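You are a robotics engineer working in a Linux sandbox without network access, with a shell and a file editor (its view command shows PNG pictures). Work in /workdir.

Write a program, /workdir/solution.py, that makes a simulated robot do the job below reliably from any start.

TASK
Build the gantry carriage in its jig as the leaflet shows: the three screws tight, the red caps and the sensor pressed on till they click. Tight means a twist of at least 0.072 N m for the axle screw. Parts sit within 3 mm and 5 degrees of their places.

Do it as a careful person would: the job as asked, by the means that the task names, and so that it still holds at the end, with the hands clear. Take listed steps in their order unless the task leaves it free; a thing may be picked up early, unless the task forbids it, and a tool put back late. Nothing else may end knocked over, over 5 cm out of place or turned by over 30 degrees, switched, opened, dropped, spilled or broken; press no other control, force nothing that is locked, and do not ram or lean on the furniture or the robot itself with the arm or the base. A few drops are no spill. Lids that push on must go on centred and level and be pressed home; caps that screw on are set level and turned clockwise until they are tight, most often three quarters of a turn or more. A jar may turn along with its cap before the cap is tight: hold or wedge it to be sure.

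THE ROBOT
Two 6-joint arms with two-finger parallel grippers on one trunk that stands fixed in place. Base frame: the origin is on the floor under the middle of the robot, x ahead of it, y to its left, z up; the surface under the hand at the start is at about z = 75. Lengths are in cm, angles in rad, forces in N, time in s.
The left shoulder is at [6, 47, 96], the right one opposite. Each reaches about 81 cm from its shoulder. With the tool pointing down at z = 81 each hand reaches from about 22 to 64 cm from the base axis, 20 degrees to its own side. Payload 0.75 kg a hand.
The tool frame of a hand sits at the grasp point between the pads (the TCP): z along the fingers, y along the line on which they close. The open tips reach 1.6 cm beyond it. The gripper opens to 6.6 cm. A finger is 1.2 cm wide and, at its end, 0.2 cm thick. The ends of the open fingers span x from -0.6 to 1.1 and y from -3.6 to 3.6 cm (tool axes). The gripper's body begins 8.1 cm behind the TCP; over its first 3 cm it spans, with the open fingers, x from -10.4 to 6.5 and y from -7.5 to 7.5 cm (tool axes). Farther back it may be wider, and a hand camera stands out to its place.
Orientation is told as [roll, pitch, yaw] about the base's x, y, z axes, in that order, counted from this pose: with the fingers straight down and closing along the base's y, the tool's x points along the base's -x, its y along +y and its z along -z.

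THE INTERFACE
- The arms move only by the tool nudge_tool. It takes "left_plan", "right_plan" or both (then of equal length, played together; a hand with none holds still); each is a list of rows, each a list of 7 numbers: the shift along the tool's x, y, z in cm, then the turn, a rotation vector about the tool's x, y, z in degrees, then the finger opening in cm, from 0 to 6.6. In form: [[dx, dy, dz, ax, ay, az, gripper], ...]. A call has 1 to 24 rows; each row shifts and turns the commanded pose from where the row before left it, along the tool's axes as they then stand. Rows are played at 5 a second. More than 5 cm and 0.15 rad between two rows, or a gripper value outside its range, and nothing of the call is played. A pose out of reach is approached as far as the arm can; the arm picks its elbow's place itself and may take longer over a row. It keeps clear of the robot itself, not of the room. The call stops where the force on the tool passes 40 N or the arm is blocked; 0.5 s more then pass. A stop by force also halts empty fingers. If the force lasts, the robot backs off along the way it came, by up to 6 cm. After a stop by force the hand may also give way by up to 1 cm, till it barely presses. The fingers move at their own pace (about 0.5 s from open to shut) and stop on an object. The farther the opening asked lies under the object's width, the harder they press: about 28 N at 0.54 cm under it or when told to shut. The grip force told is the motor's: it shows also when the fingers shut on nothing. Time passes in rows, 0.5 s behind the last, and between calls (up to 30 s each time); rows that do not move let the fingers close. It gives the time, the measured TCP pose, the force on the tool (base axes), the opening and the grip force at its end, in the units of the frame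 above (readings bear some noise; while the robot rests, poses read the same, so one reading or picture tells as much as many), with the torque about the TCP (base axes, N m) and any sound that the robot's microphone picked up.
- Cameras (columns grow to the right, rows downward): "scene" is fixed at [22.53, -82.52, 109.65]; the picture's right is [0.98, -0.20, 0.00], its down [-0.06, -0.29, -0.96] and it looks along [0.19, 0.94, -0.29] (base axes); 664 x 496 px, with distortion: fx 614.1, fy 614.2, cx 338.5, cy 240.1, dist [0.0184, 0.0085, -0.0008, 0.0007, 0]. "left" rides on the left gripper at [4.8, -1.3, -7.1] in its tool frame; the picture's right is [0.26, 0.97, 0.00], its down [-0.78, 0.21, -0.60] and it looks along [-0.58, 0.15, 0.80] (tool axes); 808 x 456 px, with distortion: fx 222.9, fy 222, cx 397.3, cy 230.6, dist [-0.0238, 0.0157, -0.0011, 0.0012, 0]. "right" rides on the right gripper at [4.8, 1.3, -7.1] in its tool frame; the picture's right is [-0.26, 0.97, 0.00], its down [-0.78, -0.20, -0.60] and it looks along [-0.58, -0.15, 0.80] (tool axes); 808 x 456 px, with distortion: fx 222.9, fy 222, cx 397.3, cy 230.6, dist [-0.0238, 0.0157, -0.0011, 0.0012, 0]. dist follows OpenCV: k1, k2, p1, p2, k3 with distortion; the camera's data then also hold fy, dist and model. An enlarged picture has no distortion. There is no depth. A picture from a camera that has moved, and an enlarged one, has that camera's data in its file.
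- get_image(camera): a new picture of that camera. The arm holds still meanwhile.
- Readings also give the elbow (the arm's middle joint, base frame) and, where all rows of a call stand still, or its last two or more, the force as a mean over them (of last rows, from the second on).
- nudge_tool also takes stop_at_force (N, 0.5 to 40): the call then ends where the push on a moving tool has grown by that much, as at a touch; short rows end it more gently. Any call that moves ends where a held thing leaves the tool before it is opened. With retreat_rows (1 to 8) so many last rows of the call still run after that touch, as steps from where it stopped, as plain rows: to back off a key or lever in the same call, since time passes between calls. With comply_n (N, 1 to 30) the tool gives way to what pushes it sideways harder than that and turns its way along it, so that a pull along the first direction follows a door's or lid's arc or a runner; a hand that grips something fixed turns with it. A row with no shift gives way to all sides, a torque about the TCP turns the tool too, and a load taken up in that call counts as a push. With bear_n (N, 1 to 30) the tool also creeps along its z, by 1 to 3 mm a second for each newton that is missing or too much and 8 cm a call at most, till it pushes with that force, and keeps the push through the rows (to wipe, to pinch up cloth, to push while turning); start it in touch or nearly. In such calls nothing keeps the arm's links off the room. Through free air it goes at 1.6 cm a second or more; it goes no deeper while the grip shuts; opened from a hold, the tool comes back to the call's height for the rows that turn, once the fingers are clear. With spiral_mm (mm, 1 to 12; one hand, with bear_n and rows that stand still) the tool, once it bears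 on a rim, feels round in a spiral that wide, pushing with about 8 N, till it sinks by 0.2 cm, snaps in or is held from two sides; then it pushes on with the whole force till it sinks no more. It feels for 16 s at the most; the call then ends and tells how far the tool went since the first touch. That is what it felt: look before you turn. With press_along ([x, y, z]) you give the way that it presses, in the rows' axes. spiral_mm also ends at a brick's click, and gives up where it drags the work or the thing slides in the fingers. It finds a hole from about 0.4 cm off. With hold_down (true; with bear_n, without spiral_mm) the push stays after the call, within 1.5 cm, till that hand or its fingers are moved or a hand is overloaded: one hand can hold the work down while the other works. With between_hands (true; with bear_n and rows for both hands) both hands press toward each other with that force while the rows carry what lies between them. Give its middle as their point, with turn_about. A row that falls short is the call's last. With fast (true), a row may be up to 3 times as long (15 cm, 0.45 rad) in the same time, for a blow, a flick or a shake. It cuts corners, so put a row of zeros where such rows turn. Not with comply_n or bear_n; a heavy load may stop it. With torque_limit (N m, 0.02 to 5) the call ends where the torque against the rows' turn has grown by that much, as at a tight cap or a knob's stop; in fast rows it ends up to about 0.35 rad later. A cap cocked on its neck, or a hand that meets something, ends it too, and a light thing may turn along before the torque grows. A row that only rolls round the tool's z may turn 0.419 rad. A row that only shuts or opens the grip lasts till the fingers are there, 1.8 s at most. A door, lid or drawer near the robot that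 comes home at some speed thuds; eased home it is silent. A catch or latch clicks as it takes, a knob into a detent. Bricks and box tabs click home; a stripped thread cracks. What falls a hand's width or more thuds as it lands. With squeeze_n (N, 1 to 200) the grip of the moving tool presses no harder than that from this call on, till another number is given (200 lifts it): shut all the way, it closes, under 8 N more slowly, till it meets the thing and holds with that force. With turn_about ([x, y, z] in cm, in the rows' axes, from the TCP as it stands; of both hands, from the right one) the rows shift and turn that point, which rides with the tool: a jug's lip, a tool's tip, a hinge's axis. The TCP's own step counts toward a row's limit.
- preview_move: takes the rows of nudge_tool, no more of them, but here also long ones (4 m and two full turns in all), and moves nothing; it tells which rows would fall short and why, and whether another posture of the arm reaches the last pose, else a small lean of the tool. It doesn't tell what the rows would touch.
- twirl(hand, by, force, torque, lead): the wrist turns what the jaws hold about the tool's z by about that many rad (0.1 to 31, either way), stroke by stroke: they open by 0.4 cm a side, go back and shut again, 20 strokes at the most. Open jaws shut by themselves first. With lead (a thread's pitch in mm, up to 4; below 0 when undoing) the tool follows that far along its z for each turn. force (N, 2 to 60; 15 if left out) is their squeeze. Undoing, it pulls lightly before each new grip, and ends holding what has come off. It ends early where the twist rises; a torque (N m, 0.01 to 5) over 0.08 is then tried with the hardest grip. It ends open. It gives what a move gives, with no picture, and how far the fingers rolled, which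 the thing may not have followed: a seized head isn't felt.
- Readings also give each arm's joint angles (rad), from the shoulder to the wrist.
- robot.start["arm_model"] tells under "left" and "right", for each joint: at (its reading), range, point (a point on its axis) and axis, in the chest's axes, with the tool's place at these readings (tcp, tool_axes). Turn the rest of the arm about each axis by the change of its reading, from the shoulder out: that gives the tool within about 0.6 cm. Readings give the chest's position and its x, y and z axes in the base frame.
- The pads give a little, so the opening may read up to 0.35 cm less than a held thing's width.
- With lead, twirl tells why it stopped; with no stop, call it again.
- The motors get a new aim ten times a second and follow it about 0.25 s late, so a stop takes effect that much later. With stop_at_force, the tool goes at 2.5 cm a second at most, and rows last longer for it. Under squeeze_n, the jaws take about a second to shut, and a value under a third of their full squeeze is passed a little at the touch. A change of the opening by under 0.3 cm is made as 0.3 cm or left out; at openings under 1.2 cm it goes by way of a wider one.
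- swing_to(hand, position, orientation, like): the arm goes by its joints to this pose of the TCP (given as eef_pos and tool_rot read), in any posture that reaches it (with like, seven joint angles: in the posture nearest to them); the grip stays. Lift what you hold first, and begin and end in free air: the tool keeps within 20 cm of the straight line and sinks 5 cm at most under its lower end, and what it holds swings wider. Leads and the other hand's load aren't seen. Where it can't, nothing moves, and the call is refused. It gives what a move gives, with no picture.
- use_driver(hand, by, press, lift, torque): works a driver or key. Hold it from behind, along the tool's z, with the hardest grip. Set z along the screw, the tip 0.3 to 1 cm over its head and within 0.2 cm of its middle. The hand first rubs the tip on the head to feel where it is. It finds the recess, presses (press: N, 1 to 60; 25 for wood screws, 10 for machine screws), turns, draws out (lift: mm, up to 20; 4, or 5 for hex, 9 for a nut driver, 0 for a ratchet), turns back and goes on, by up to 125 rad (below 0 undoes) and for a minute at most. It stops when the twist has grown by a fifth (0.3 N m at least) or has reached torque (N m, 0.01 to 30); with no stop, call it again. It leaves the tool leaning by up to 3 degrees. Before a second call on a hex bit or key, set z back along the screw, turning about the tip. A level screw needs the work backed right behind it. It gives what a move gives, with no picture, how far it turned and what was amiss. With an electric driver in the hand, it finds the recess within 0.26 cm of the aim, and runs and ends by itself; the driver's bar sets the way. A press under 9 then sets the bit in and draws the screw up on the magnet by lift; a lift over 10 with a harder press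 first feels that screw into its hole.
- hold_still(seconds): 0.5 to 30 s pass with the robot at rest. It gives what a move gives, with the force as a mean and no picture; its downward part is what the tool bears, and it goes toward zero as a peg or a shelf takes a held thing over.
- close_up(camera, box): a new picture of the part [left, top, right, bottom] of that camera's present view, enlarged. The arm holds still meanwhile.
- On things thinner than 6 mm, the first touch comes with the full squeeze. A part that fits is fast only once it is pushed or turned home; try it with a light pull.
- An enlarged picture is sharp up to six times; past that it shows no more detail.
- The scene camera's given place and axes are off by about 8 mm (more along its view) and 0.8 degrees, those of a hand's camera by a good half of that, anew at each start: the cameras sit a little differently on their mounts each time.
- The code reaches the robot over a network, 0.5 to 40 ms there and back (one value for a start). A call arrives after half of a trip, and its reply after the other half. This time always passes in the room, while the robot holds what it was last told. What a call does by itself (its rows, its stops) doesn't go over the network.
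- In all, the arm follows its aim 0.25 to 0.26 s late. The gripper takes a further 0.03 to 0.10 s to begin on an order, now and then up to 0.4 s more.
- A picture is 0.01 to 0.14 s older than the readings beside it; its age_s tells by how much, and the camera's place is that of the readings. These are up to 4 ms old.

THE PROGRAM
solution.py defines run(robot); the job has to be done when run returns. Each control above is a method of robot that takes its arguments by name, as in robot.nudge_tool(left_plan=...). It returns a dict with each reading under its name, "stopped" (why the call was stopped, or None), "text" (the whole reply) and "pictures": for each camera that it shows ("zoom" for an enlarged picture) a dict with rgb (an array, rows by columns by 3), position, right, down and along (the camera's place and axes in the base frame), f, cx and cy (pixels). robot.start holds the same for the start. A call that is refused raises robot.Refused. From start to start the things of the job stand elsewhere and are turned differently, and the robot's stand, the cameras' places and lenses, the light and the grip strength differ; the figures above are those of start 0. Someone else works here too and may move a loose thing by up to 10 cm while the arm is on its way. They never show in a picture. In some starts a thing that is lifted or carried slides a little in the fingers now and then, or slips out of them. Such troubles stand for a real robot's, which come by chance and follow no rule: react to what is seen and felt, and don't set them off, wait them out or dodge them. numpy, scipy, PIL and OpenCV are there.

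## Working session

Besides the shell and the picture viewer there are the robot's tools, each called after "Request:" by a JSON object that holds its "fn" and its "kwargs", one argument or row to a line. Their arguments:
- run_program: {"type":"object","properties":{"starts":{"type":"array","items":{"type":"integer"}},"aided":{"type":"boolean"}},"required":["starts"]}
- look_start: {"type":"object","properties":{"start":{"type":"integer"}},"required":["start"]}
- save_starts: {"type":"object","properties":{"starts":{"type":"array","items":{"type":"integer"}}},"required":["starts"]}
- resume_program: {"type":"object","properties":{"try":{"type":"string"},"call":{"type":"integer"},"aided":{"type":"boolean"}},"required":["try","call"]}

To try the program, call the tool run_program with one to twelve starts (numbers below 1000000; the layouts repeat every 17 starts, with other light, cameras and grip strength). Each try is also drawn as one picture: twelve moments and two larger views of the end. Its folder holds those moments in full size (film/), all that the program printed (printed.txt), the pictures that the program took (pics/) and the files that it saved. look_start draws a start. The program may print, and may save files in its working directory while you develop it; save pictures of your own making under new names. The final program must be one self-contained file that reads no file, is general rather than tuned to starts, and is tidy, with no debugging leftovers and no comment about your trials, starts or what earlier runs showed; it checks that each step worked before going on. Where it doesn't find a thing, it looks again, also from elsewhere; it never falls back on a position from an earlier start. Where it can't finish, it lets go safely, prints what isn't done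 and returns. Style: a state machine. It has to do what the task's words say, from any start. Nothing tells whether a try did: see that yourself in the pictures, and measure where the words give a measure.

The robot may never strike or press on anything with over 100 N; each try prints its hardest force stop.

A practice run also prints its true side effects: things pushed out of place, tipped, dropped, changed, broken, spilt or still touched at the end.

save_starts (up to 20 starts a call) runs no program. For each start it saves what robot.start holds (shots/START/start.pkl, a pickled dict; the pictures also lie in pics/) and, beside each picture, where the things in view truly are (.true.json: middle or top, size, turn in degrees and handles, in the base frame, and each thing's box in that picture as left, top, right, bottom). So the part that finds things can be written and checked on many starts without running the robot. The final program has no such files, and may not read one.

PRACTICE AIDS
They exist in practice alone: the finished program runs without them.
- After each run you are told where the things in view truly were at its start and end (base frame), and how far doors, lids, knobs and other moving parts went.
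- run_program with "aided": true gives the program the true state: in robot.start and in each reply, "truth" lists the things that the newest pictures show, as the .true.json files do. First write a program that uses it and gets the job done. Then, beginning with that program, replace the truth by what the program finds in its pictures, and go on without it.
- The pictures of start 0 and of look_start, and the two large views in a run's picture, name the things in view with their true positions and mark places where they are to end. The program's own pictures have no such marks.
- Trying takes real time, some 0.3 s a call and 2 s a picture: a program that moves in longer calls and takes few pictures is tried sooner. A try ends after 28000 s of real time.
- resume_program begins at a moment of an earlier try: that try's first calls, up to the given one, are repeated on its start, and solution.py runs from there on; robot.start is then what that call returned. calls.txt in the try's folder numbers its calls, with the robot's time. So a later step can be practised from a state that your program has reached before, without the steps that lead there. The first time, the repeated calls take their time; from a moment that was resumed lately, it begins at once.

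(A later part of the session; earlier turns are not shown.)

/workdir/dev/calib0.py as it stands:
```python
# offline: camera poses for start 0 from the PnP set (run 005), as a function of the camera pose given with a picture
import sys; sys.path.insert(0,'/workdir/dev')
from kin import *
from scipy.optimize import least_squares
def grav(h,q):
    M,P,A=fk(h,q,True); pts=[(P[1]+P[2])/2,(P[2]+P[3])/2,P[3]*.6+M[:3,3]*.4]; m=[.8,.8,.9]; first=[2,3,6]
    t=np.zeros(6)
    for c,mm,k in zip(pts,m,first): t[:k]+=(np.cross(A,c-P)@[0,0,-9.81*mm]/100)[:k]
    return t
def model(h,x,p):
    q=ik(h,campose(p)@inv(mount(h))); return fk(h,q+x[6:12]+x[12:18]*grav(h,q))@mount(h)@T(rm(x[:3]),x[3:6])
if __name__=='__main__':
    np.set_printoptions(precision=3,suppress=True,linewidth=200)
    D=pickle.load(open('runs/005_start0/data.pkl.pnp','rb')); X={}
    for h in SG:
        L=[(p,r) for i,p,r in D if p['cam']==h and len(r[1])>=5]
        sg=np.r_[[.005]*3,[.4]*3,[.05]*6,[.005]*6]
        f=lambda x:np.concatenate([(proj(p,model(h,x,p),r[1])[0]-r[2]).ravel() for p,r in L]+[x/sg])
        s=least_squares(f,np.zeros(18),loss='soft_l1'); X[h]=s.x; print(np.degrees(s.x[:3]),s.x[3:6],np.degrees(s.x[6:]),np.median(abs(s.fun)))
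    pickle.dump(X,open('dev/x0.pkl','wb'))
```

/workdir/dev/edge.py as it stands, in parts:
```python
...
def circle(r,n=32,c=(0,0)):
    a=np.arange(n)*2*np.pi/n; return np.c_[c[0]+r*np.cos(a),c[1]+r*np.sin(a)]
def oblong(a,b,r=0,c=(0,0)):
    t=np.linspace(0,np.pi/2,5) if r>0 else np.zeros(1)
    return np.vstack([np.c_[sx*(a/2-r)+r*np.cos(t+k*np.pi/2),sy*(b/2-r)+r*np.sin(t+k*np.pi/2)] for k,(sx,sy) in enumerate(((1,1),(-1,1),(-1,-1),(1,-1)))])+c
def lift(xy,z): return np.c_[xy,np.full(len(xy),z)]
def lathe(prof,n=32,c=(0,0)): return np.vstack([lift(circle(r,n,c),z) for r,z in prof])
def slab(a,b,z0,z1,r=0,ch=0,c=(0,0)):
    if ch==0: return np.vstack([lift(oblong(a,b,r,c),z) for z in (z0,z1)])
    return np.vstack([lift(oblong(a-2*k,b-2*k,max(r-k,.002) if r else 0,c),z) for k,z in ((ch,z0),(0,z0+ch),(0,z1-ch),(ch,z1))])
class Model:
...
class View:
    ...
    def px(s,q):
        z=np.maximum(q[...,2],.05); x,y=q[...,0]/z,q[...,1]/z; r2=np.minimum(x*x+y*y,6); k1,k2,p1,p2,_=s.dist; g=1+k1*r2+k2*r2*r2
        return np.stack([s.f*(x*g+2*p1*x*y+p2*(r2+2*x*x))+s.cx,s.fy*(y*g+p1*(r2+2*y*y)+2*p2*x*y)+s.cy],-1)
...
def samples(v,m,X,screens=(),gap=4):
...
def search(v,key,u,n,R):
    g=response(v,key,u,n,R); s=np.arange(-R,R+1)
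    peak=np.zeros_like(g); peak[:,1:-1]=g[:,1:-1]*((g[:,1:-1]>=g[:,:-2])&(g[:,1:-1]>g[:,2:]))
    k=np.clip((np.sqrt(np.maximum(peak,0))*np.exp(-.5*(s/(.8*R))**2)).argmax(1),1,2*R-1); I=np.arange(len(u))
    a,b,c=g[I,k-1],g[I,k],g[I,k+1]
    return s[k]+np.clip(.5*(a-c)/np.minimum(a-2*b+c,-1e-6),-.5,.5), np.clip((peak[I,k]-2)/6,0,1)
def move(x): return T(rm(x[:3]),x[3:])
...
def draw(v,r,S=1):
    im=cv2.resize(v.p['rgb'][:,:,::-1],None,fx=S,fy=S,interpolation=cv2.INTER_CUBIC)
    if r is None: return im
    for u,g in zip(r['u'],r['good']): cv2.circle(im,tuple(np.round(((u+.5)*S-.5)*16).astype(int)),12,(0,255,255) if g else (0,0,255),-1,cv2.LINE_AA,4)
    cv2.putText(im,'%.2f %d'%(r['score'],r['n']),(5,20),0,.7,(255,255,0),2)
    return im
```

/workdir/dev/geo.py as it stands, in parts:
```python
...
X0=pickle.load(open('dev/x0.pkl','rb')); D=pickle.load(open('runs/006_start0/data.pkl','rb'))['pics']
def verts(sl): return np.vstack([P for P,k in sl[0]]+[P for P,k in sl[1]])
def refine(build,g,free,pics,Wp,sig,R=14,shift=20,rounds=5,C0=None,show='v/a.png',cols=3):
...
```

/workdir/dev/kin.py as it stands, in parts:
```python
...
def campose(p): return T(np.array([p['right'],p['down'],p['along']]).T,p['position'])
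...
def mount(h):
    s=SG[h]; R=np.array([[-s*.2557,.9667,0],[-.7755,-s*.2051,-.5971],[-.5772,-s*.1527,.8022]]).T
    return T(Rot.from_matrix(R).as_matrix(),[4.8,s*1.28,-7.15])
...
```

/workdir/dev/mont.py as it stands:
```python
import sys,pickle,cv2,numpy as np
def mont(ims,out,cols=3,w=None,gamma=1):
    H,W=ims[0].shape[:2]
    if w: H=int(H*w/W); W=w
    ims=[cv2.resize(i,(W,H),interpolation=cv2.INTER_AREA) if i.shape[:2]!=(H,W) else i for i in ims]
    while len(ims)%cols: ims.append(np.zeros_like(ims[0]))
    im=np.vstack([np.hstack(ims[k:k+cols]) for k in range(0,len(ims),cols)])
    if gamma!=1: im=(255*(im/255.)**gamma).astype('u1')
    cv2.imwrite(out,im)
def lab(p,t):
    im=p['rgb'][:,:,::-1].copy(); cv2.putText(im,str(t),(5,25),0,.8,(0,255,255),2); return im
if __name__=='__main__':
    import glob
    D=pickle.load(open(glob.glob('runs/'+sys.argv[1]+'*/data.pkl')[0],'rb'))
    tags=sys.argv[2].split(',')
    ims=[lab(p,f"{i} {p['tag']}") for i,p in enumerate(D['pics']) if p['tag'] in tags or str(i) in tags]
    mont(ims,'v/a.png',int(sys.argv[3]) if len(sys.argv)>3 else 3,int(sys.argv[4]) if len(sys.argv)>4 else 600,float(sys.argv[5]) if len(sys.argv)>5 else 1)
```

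View /workdir/v/a.png

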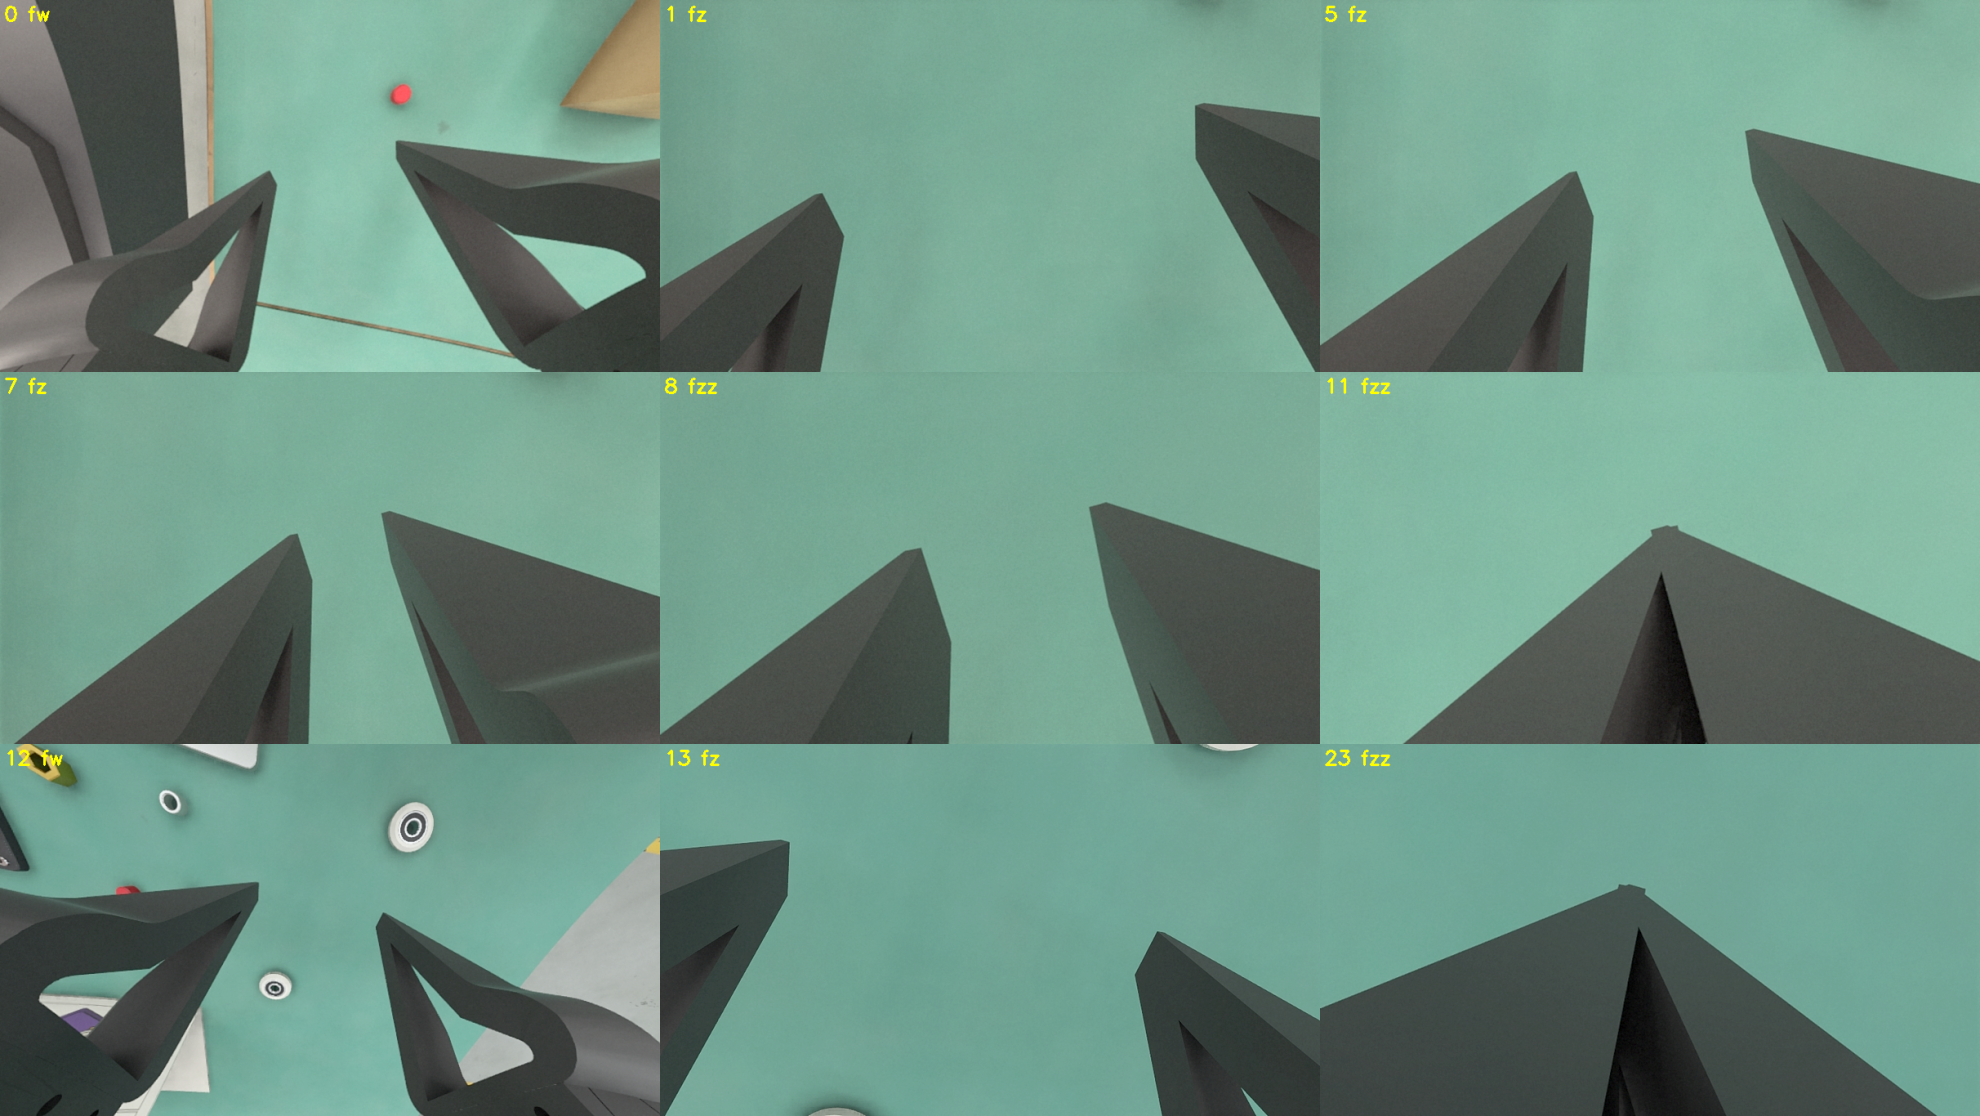

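```bash
cd /workdir; cat > dev/geo5.py <<'EOF'
from geo import *
D=pickle.load(open('runs/007_start0/data.pkl','rb'))['pics']
Z=-2.
def fing(g,w):
    P=np.array([[g['xa'],g['y0'],g['za']],[g['xb'],g['y0b'],g['zb']],[g['xa'],g['y0']+g['t'],g['za']],[g['xb'],g['y0b']+g['t'],g['zb']],
       [g['Xa'],g['Ya'],Z],[g['Xb'],g['Yb'],Z],[g['Xa2'],g['Ya2'],Z],[g['Xb2'],g['Yb2'],Z]])+[0,w/2,0]
    return [(P,'dark'),(P*[1,-1,1],'dark')],[]
g=dict(xa=.6,xb=-.6,za=1.6,zb=1.6,y0=-.05,y0b=-.05,t=.2,Xa=1.6,Xb=-2.,Ya=0,Yb=0,Xa2=1.6,Ya2=1.5,Xb2=-2.,Yb2=1.5)
pics=[p for p in D if p['tag'] in('fz',) and p['r'][p['cam']+'_width']>1]
M0={h:mount(h)@T(rm(X0[h][:3]),X0[h][3:6]) for h in SG}
for h in SG: print(h,np.degrees(X0[h][:3]),X0[h][3:6],M0[h][:3,3])
Ms=dict(M0); V=[View(p) for p in pics]; free=list(g); g0=dict(g)
for it,R in enumerate((40,30,20,10,5,3,3)):
    rs=[]
    for v in V:
        h=v.p['cam']; w=v.p['r'][h+'_width']; m=Model(*fing(g,w)); 
        Cz=inv(campose(D[0 if h=='right' else 12]))
        wide=[p for p in D if p['cam']==h and p['tag']=='fw' and p['r'][h+'_width']==w][0]
        v.Z=np.eye(4); v.Z[:3,:3]=Rot.from_matrix(campose(v.p)[:3,:3].T@campose(wide)[:3,:3]).as_matrix()
        e,t,P,u,n=samples(v,m,v.Z@inv(Ms[h]),gap=3); k=P[:,2]>Z+.1; e,t,P,u,n=e[k],t[k],P[k],u[k],n[k]
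        d,wt=search(v,m.key[e],u,n,R); rs.append((m,e,t,u+d[:,None]*n,n,wt,u,d))
    def f(x):
        gg=dict(zip(free,x)); out=[]
        for v,(m,e,t,tg,n,wt,_,_) in zip(V,rs):
            h=v.p['cam']; Vv=verts(fing(gg,v.p['r'][h+'_width'])); k=len(free)+6*(h=='right')
            P=Vv[m.i[e]]*(1-t[:,None])+Vv[m.j[e]]*t[:,None]
            out.append(((v.px(ap(v.Z@inv(M0[h]@move(x[k:k+6])),P))-tg)*n).sum(1)*wt*.3)
        return np.concatenate(out+[(x[:len(free)]-[g0[k] for k in free])*1,x[len(free):]/np.tile(np.r_[[.005]*3,[.15]*3],2)])
    s=least_squares(f,np.r_[[g[k] for k in free],np.zeros(12)] if it==0 else s.x,loss='soft_l1',x_scale='jac'); g=dict(zip(free,s.x))
    for i,h in enumerate(SG): Ms[h]=M0[h]@move(s.x[len(free)+6*i:][:6])
    print(R,np.median(abs(s.fun))/.3)
print({k:round(float(v),3) for k,v in g.items()}); print(s.x[len(free):].reshape(2,6)*np.r_[[57.3]*3,[1]*3]); print(v.Z)
ims=[draw(v,dict(u=r[6],good=abs(r[7])<1,score=0,n=0)) for v,r in zip(V,rs)]; mont(ims,'v/a.png',3,660,.7)
EOF
python3 dev/geo5.py
```

```text
left [ 0.511 -0.167 -0.113] [ 0.355 -0.122  0.206] [ 4.867 -0.93  -6.911]
right [-0.093  0.212  0.18 ] [-0.5   -0.329  0.194] [ 5.072  0.834 -6.798]
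40 0.236894242390143
30 0.20335104356219424
20 0.11212222514078894
10 0.10155358159183653
5 0.1041535322500616
3 0.10907808078255629
3 0.11249585796219255
{'xa': 0.868, 'xb': -0.11, 'za': 1.68, 'zb': 1.637, 'y0': 0.001, 'y0b': -0.013, 't': 0.158, 'Xa': 0.609, 'Xb': -1.423, 'Ya': 0.015, 'Yb': 0.354, 'Xa2': 1.605, 'Ya2': 1.791, 'Xb2': -2.0, 'Yb2': 1.5}
[[-0.031  0.054  0.165 -0.083  0.01  -0.043]
 [-0.032  0.059 -0.356 -0.015 -0.013  0.04 ]]
[[ 1.  0. -0.  0.]
 [-0.  1. -0.  0.]
 [ 0.  0.  1.  0.]
 [ 0.  0.  0.  1.]]
```

View /workdir/v/a.png

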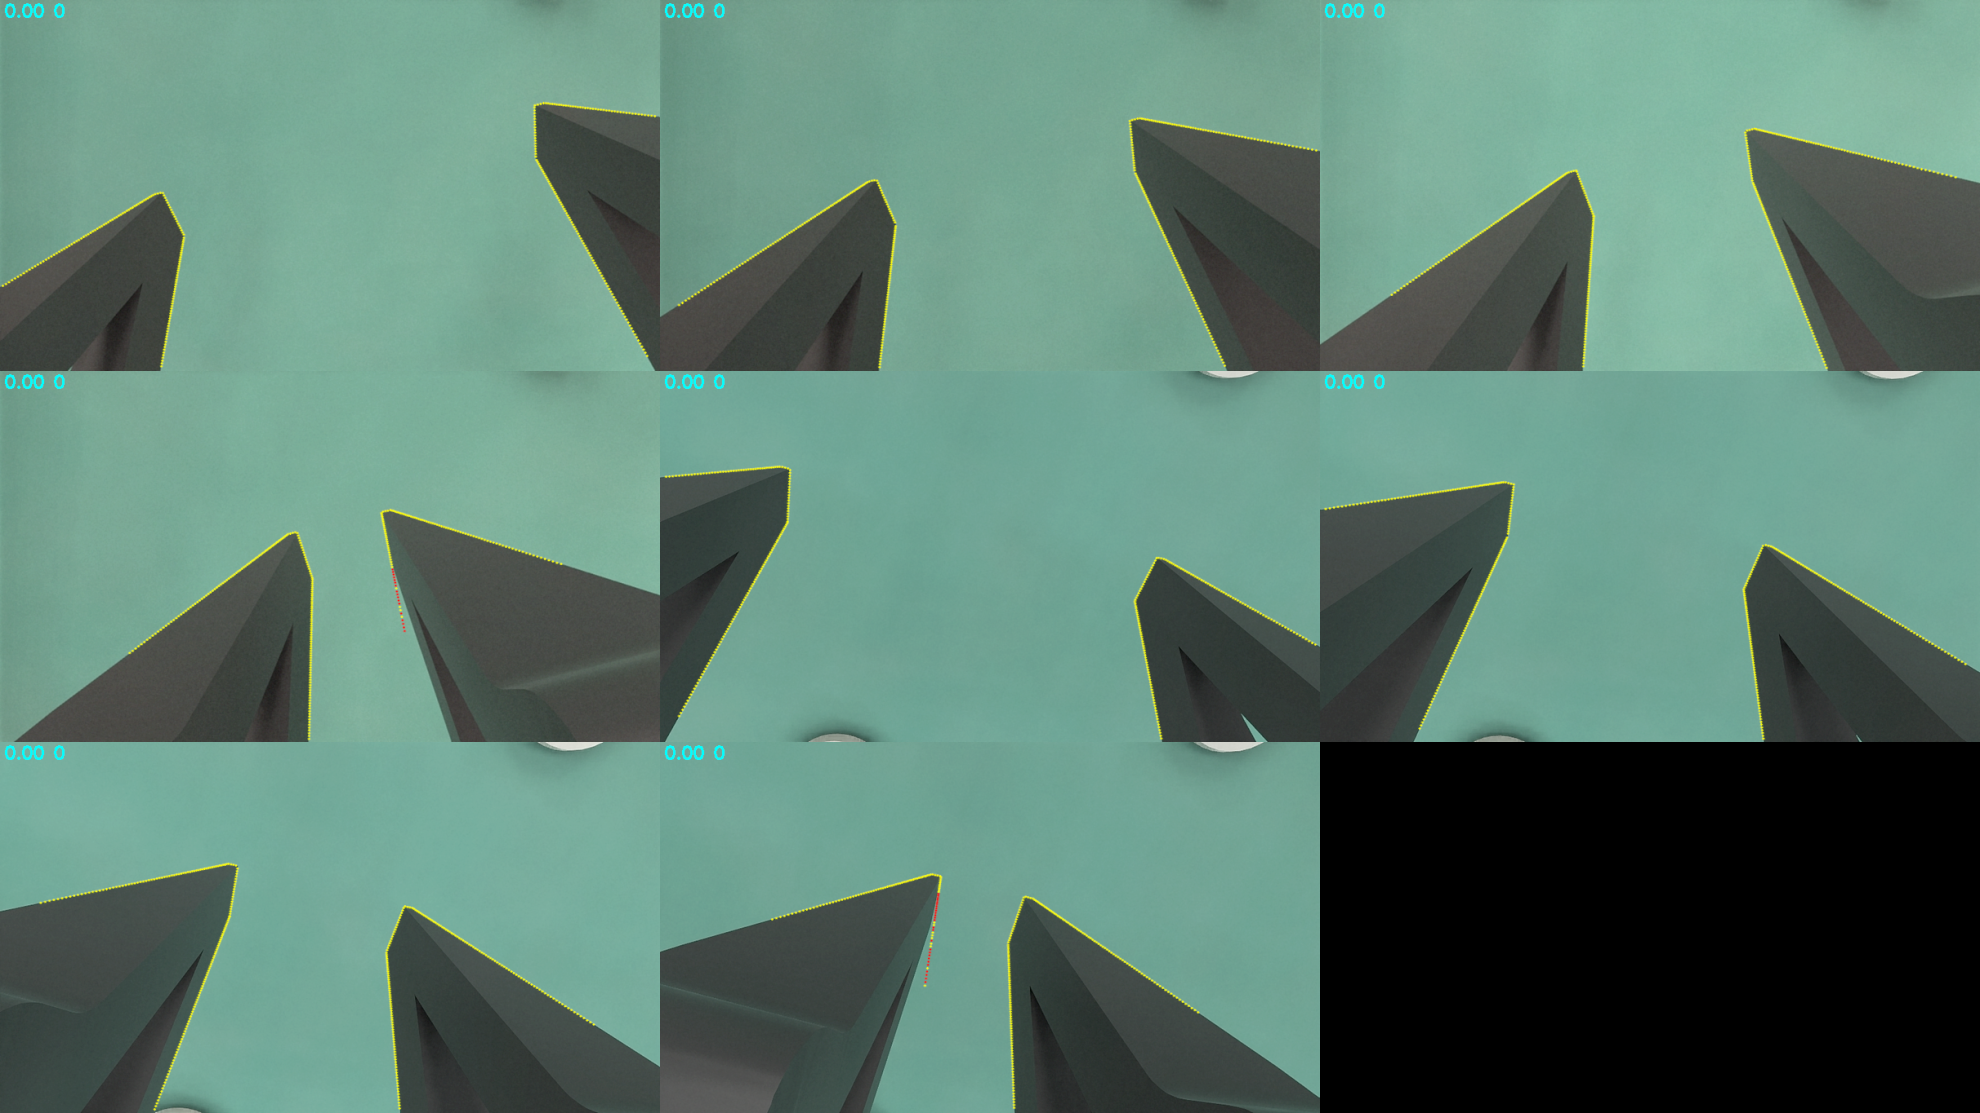

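```bash
cd /workdir; python3 dev/mont.py 006 sensor,screw 3 660 0.6
```

```text
(no output)
```

View /workdir/v/a.png

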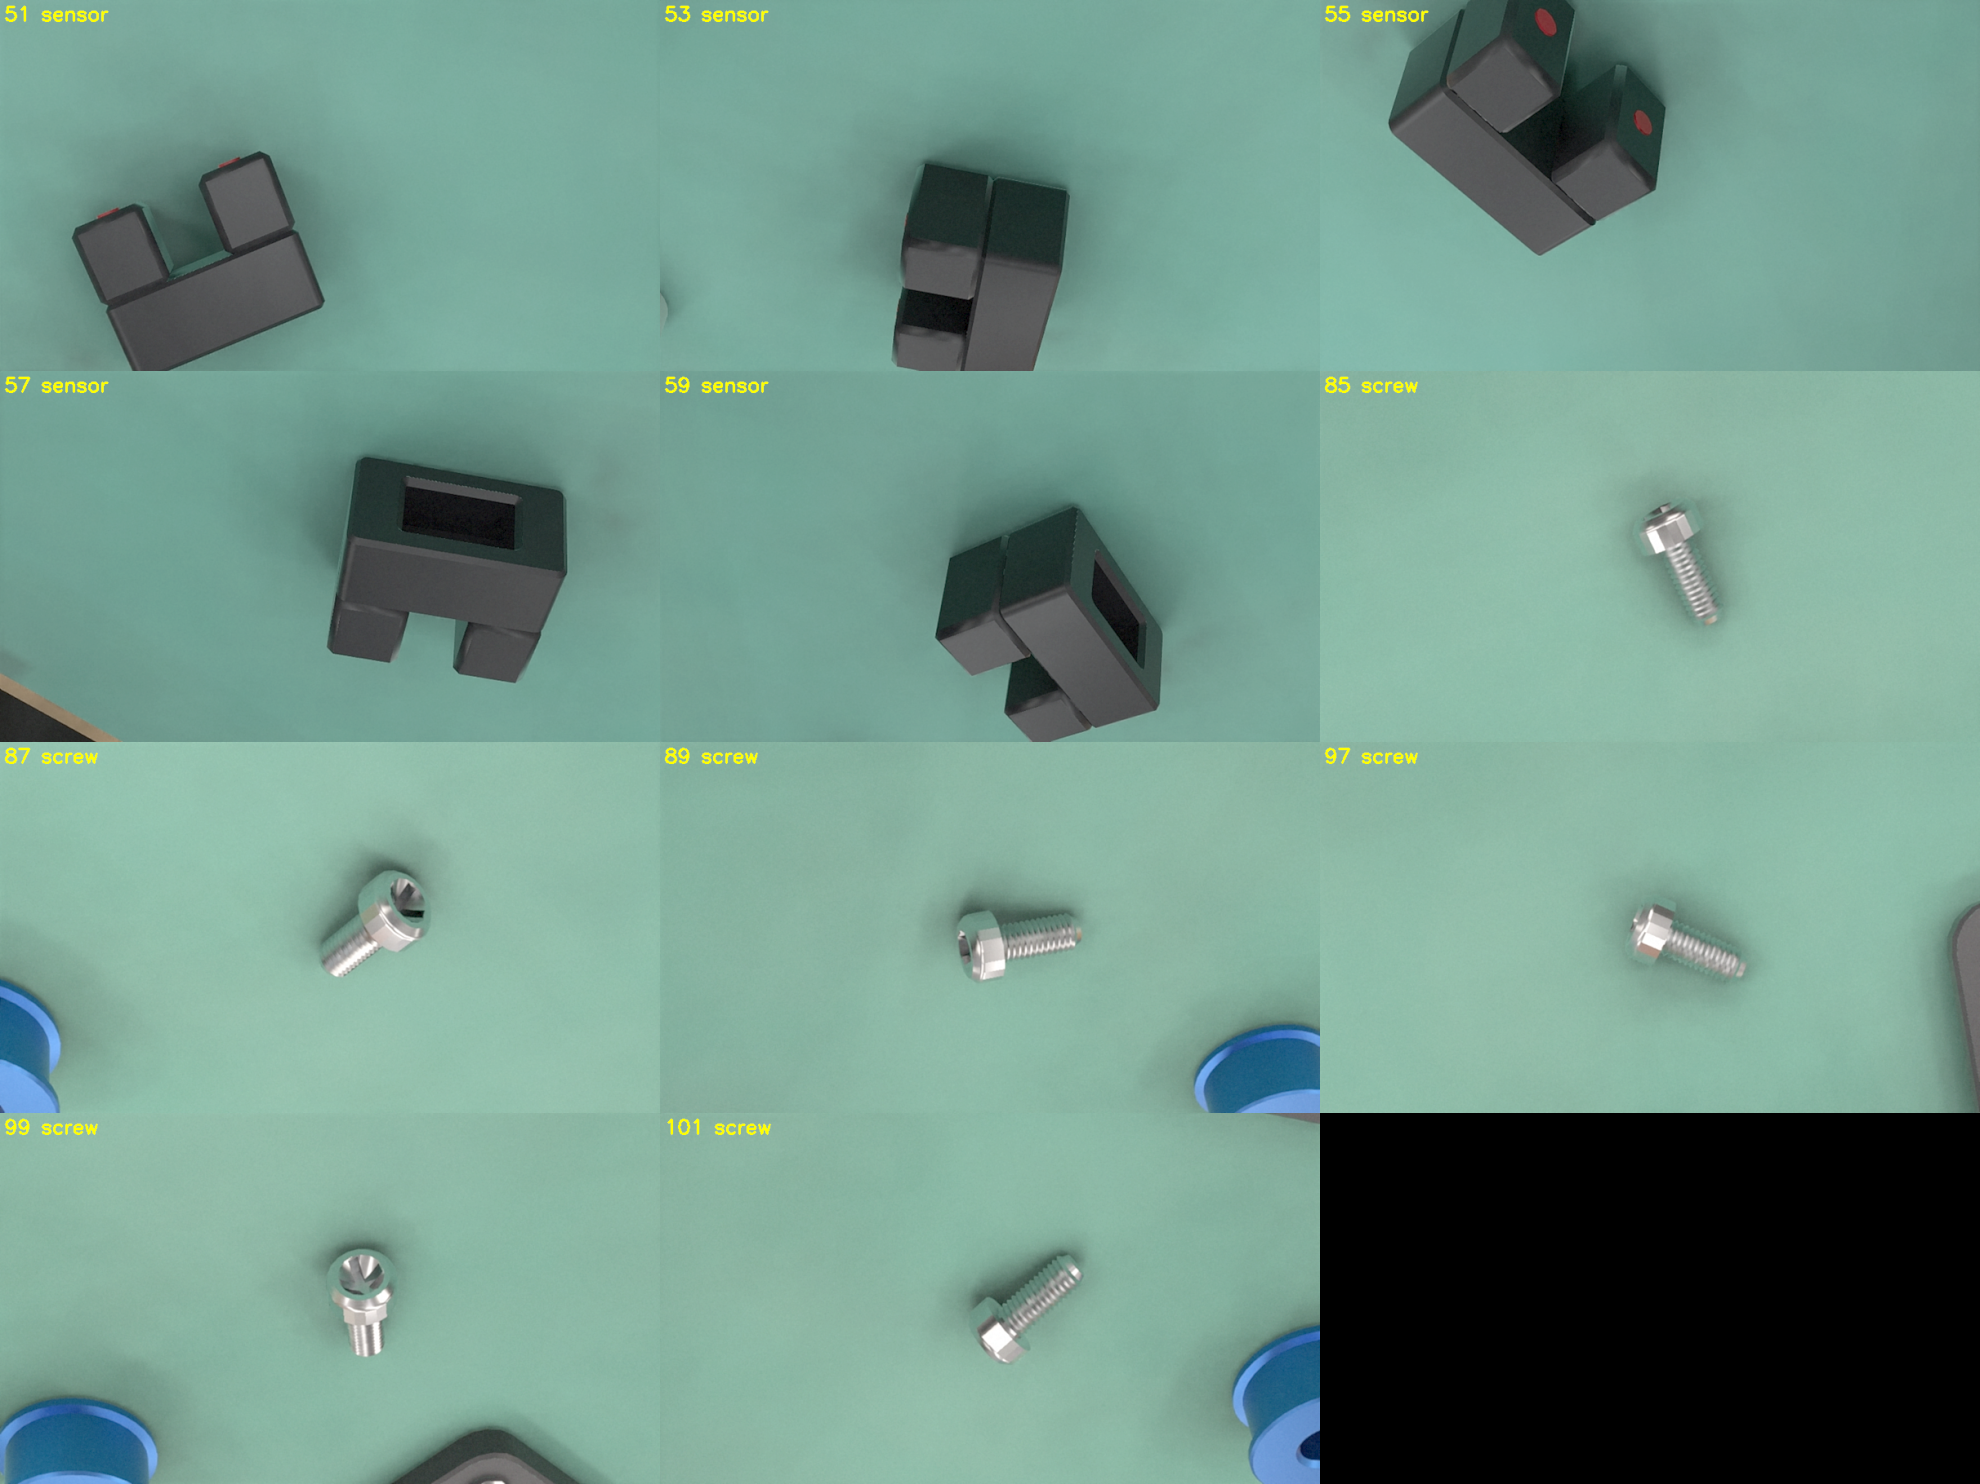

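```bash
cd /workdir; cat > dev/geo6.py <<'EOF'
from geo2 import *
sig=np.r_[[.01]*3,[.3]*3]
def sensor(g):
    S=[(slab(g['t'],g['w'],0,g['h0'],0,g['c']),'dark')]+[(slab(g['t'],g['pw'],g['h0'],g['h'],0,g['c2'],(0,s*g['py'])),'dark') for s in(-1,1)]
    return S,[(lift(oblong(g['sx'],g['sy']),0)[::-1],'any')]+[(lift(circle(g['lr'],16,(0,s*g['py'])),g['h']+g['lz']),'red') for s in(-1,1)]
def screw(g):
    return [(lathe([(g['rt'],0),(g['rs'],g['zt']),(g['rs'],g['L'])],16),'any'),(lathe([(g['rh'],g['L']),(g['rh'],g['L']+g['hs']),(g['ru'],g['L']+g['h'])],24),'any')],[(lift(circle(g['rr'],24),g['L']+g['h']),'any')]
out=[]
def go(b,g,fix,I,W,sig=sig,**k):
    refine(b,g,[k for k in g if k not in fix],[D[i] for i in I],W,sig,**k); out.append(cv2.imread('v/a.png'))
go(sensor,dict(t=1.6,w=3.,h0=1.1,h=2.2,c=.05,c2=.08,pw=1.,py=1.,sx=.9,sy=1.5,lr=.15,lz=.02),['w'],(51,53,55,57,59),T(rz(np.radians(-144))@ry(np.pi/2),[26.7,7.2,75.8])@T(None,[0,0,-1.1]),rounds=6)
for I,P,yaw in(((85,87,89),[27.5,-23.8,75.3],-41),((97,99,101),[31.9,-10.8,75.3],104)):
  for add in (90,-90,0,180):
    W=T(rz(np.radians(yaw+add))@ry(np.radians(78)),P)@T(None,[0,0,-.8]); g=dict(rt=.17,rs=.24,zt=.1,L=1.2,rh=.45,hs=.27,ru=.36,h=.4,rr=.25); m=Model(*screw(g))
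    sc=[fit(View(D[i]),m,inv(model(D[i]['cam'],X0[D[i]['cam']],D[i]))@W,np.r_[[.02]*3,[.2]*3],shift=30)['score'] for i in I]; print(add,sc)
    if np.mean(sc)>.5: go(screw,g,['rh'],I,W,np.r_[[.03]*3,[.15]*3],R=7,shift=30,rounds=6)
cv2.imwrite('v/a.png',np.vstack(out))
EOF
python3 dev/geo6.py
```

```text
{'t': 1.671, 'h0': 1.126, 'h': 2.357, 'c': 0.014, 'c2': -0.005, 'pw': 1.023, 'py': 0.994, 'sx': 0.817, 'sy': 1.783, 'lr': 0.178, 'lz': -0.028}
0.90 med 0.17 [0.231 2.309 2.798] [ 1.379  0.054 -0.322]
0.68 med 0.32 [0.346 0.344 0.123] [ 0.99   1.05  -0.336]
0.74 med 0.58 [-0.038 -0.25  -0.27 ] [ 1.361 -0.587 -1.022]
0.66 med 0.49 [-0.95   5.004  1.089] [1.043 0.244 0.715]
0.59 med 0.34 [ 0.236  0.699 -0.545] [1.324 1.118 0.374]
90 [np.float64(0.16296296296296298), np.float64(0.264), np.float64(0.23134328358208955)]
-90 [np.float64(0.13432835820895522), np.float64(0.26515151515151514), np.float64(0.1794871794871795)]
0 [np.float64(0.17164179104477612), np.float64(0.2112676056338028), np.float64(0.25862068965517243)]
180 [np.float64(0.17164179104477612), np.float64(0.2396694214876033), np.float64(0.344)]
90 [np.float64(0.1791044776119403), np.float64(0.15037593984962405), np.float64(0.1925925925925926)]
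-90 [np.float64(0.16666666666666666), np.float64(0.19166666666666668), np.float64(0.20535714285714285)]
0 [np.float64(0.17164179104477612), np.float64(0.23529411764705882), np.float64(0.20967741935483872)]
180 [np.float64(0.1504424778761062), np.float64(0.18181818181818182), np.float64(0.2543859649122807)]
```

View /workdir/v/a.png

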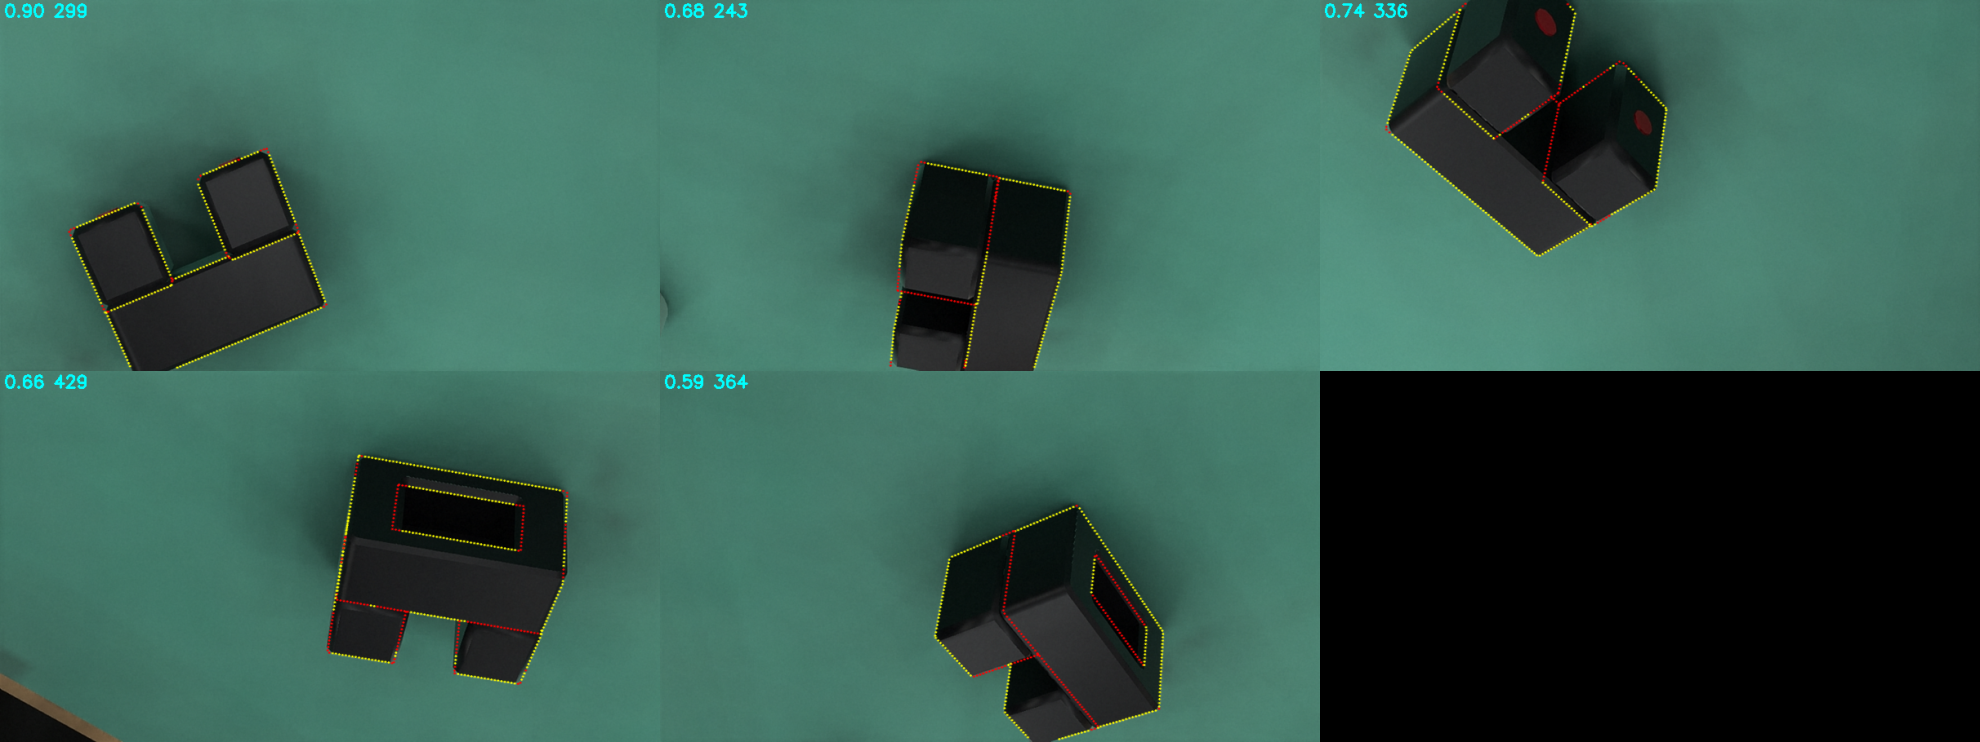

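```bash
cd /workdir; cat > dev/geo6.py <<'EOF'
from geo2 import *
def box(a,b,z0,z1,c,cy=0):
    P=[]
    for k in range(3):
        h=np.array([a/2,b/2,(z1-z0)/2])-c; h[k]+=c
        P+=[h*[i,j,l]+[0,cy,(z0+z1)/2] for i in(-1,1) for j in(-1,1) for l in(-1,1)]
    return np.array(P)
def sensor(g):
    S=[(box(g['t'],g['w'],0,g['h0'],g['c']),'dark')]+[(box(g['t'],g['pw'],g['h0'],g['h'],g['c2'],s*g['py']),'dark') for s in(-1,1)]
    return S,[(lift(oblong(g['sx'],g['sy']),0)[::-1],'any')]+[(lift(circle(g['lr'],16,(0,s*g['py'])),g['h']+g['lz']),'red') for s in(-1,1)]
refine(sensor,dict(t=1.55,w=2.8,h0=1.05,h=2.2,c=.05,c2=.08,pw=.95,py=.92,sx=.95,sy=1.55,lr=.15,lz=.03),['t','w','h0','h','c','c2','pw','py','sx','sy','lr'],[D[i] for i in(51,53,55,57,59)],T(rz(np.radians(-144))@ry(np.pi/2),[26.7,7.2,75.78])@T(None,[0,0,-1.1]),np.r_[[.01]*3,[.06]*3],rounds=6,show='v/b.png',R=8)
ims=[]
for i,c in((85,(435,235)),(87,(460,220)),(89,(440,250)),(97,(450,245)),(99,(440,230)),(101,(450,235))):
    im=D[i]['rgb'][c[1]-100:c[1]+100,c[0]-110:c[0]+110].astype('f4'); ims.append(cv2.resize(np.clip((im-20)*1.6,0,255).astype('u1')[:,:,::-1],None,fx=3,fy=3,interpolation=cv2.INTER_CUBIC))
mont(ims,'v/a.png',3)
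EOF
python3 dev/geo6.py
```

```text
{'t': 1.533, 'w': 2.747, 'h0': 1.02, 'h': 2.149, 'c': 0.047, 'c2': 0.026, 'pw': 0.942, 'py': 0.902, 'sx': 0.984, 'sy': 1.611, 'lr': 0.139}
0.88 med 0.23 [0.263 2.017 2.795] [-0.152 -0.013 -0.097]
0.69 med 0.35 [ 0.351  0.187 -0.468] [-0.1   -0.155 -0.212]
0.65 med 0.52 [ 0.045 -0.195 -0.196] [ 0.122  0.008 -0.059]
0.61 med 0.37 [-0.453  1.216  0.685] [ 0.035  0.099 -0.203]
0.69 med 0.28 [ 0.202  0.828 -0.192] [ 0.106  0.062 -0.242]
```

View /workdir/v/a.png

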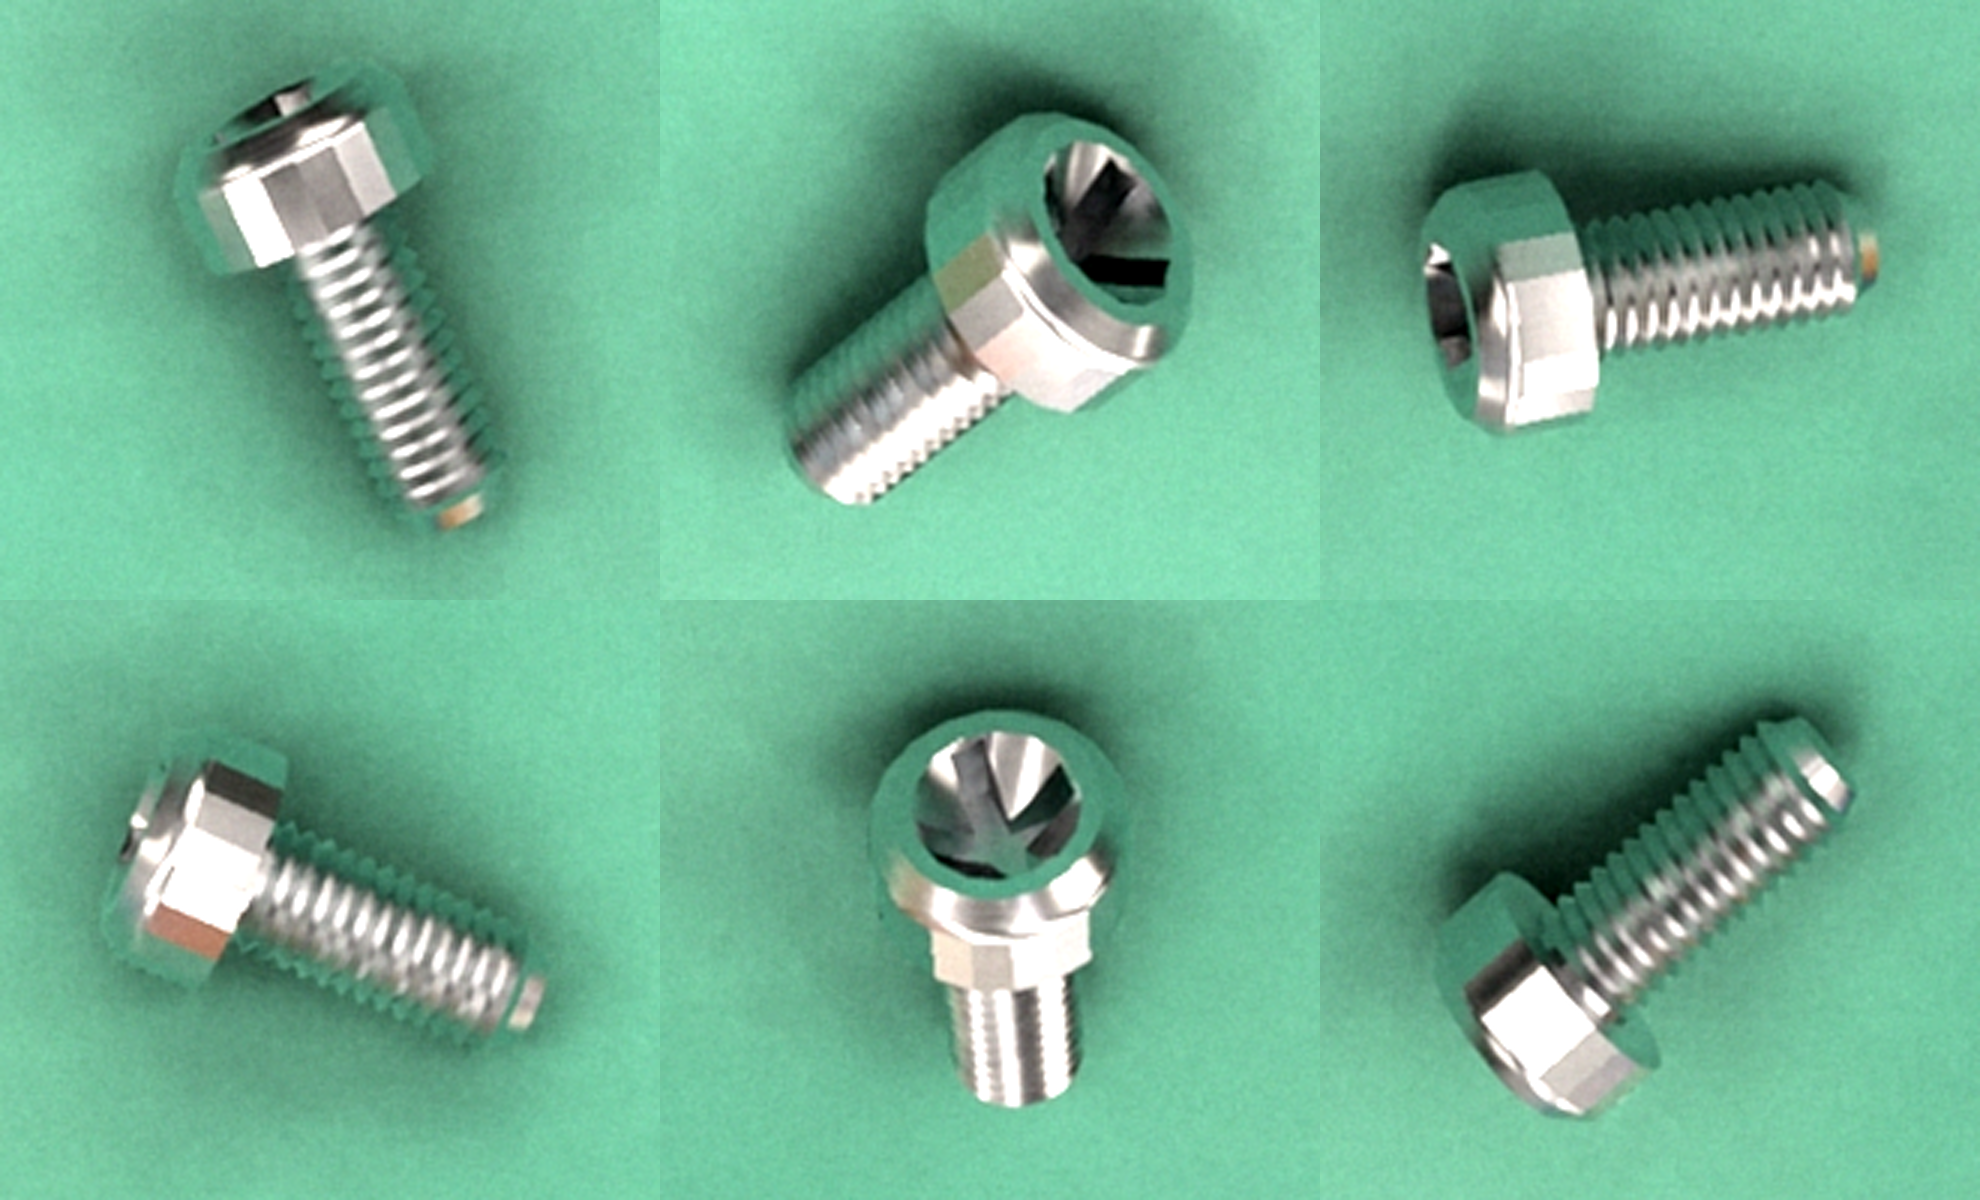

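```bash
cd /workdir; cat > dev/an5.py <<'EOF'
from kin import *
import json,glob
seen={}
for f in ('006','007'):
    for p in pickle.load(open('runs/%s_start0/data.pkl'%f,'rb'))['pics']:
        for t in p['truth'] or []:
            seen.setdefault(t.get('name'),t)
for k,t in seen.items(): print(t)
np.set_printoptions(precision=0,suppress=True,linewidth=220)
for s in range(17):
    T_={}
    for f in glob.glob(f'shots/{s}/pics/*.true.json'):
        d=json.load(open(f))
        for t in (d if isinstance(d,list) else d.get('things',d)):
            T_[(t['name'],tuple(t['middle']))]=t
    print(s,len(T_),' '.join('%s(%.0f,%.0f|%.0f)'%(n.split()[-1][:3] if 'spacer' not in n else n[:3],m[0],m[1],np.hypot(m[0]-6,47-abs(m[1]))) for n,m in sorted(T_)))
print(t)
EOF
python3 dev/an5.py; ls pics | head; ls v
```

```text
a.png
b.png
c.png
d.png
j.png
leaf.png
leaf2.png
sc0.png
sc1.png
sc2.png
td0.png
td1.pngTraceback (most recent call last):
  File "/workdir/dev/an5.py", line 6, in <module>
    for t in p['truth'] or []:
             ~^^^^^^^^^
KeyError: 'truth'
```

```bash
cd /workdir; sed -i "s/p\['truth'\] or \[\]/p.get('truth') or []/" dev/an5.py; python3 dev/an5.py
```

```text
{'name': 'round spacer', 'centre': [23.6, 1.4, 75.5], 'size': [1.6, 1.6, 1.0], 'yaw': 62.0, 'tilt': 0, 'foot_top_z': [75.0, 76.0]}
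{'name': 'hexagon spacer', 'centre': [45.6, 23.1, 75.5], 'size': [2.0, 1.7, 1.0], 'yaw': 127.0, 'tilt': 0, 'foot_top_z': [75.0, 76.0]}
{'name': 'guide wheel', 'centre': [56.5, -0.2, 75.5], 'size': [3.9, 3.9, 1.1], 'yaw': 72.0, 'tilt': 0, 'foot_top_z': [75.0, 76.1]}
{'name': 'tool plate', 'centre': [28.4, 22.1, 76.6], 'size': [12.4, 10.4, 3.1], 'yaw': -91.0, 'tilt': 0, 'foot_top_z': [75.0, 78.1]}
{'name': 'belt idler', 'centre': [32.5, -26.4, 75.7], 'size': [2.4, 2.4, 1.4], 'yaw': -123.0, 'tilt': 0, 'foot_top_z': [75.0, 76.4]}
{'name': 'axle screw', 'centre': [31.9, -10.8, 75.3], 'size': [0.9, 0.9, 1.6], 'yaw': 104.0, 'tilt': 78, 'foot_top_z': [74.6, 76.1]}
{'name': 'idler cap', 'centre': [46.5, 17.0, 75.5], 'size': [1.4, 1.4, 1.1], 'yaw': 5.0, 'tilt': 0, 'foot_top_z': [75.0, 76.1]}
{'name': 'home sensor', 'centre': [26.7, 7.2, 75.8], 'size': [2.8, 1.6, 2.2], 'yaw': -54.0, 'tilt': 90, 'foot_top_z': [75.0, 76.6]}Traceback (most recent call last):
  File "/workdir/dev/an5.py", line 15, in <module>
    T_[(t['name'],tuple(t['middle']))]=t
                        ~^^^^^^^^^^
KeyError: 'middle'
```

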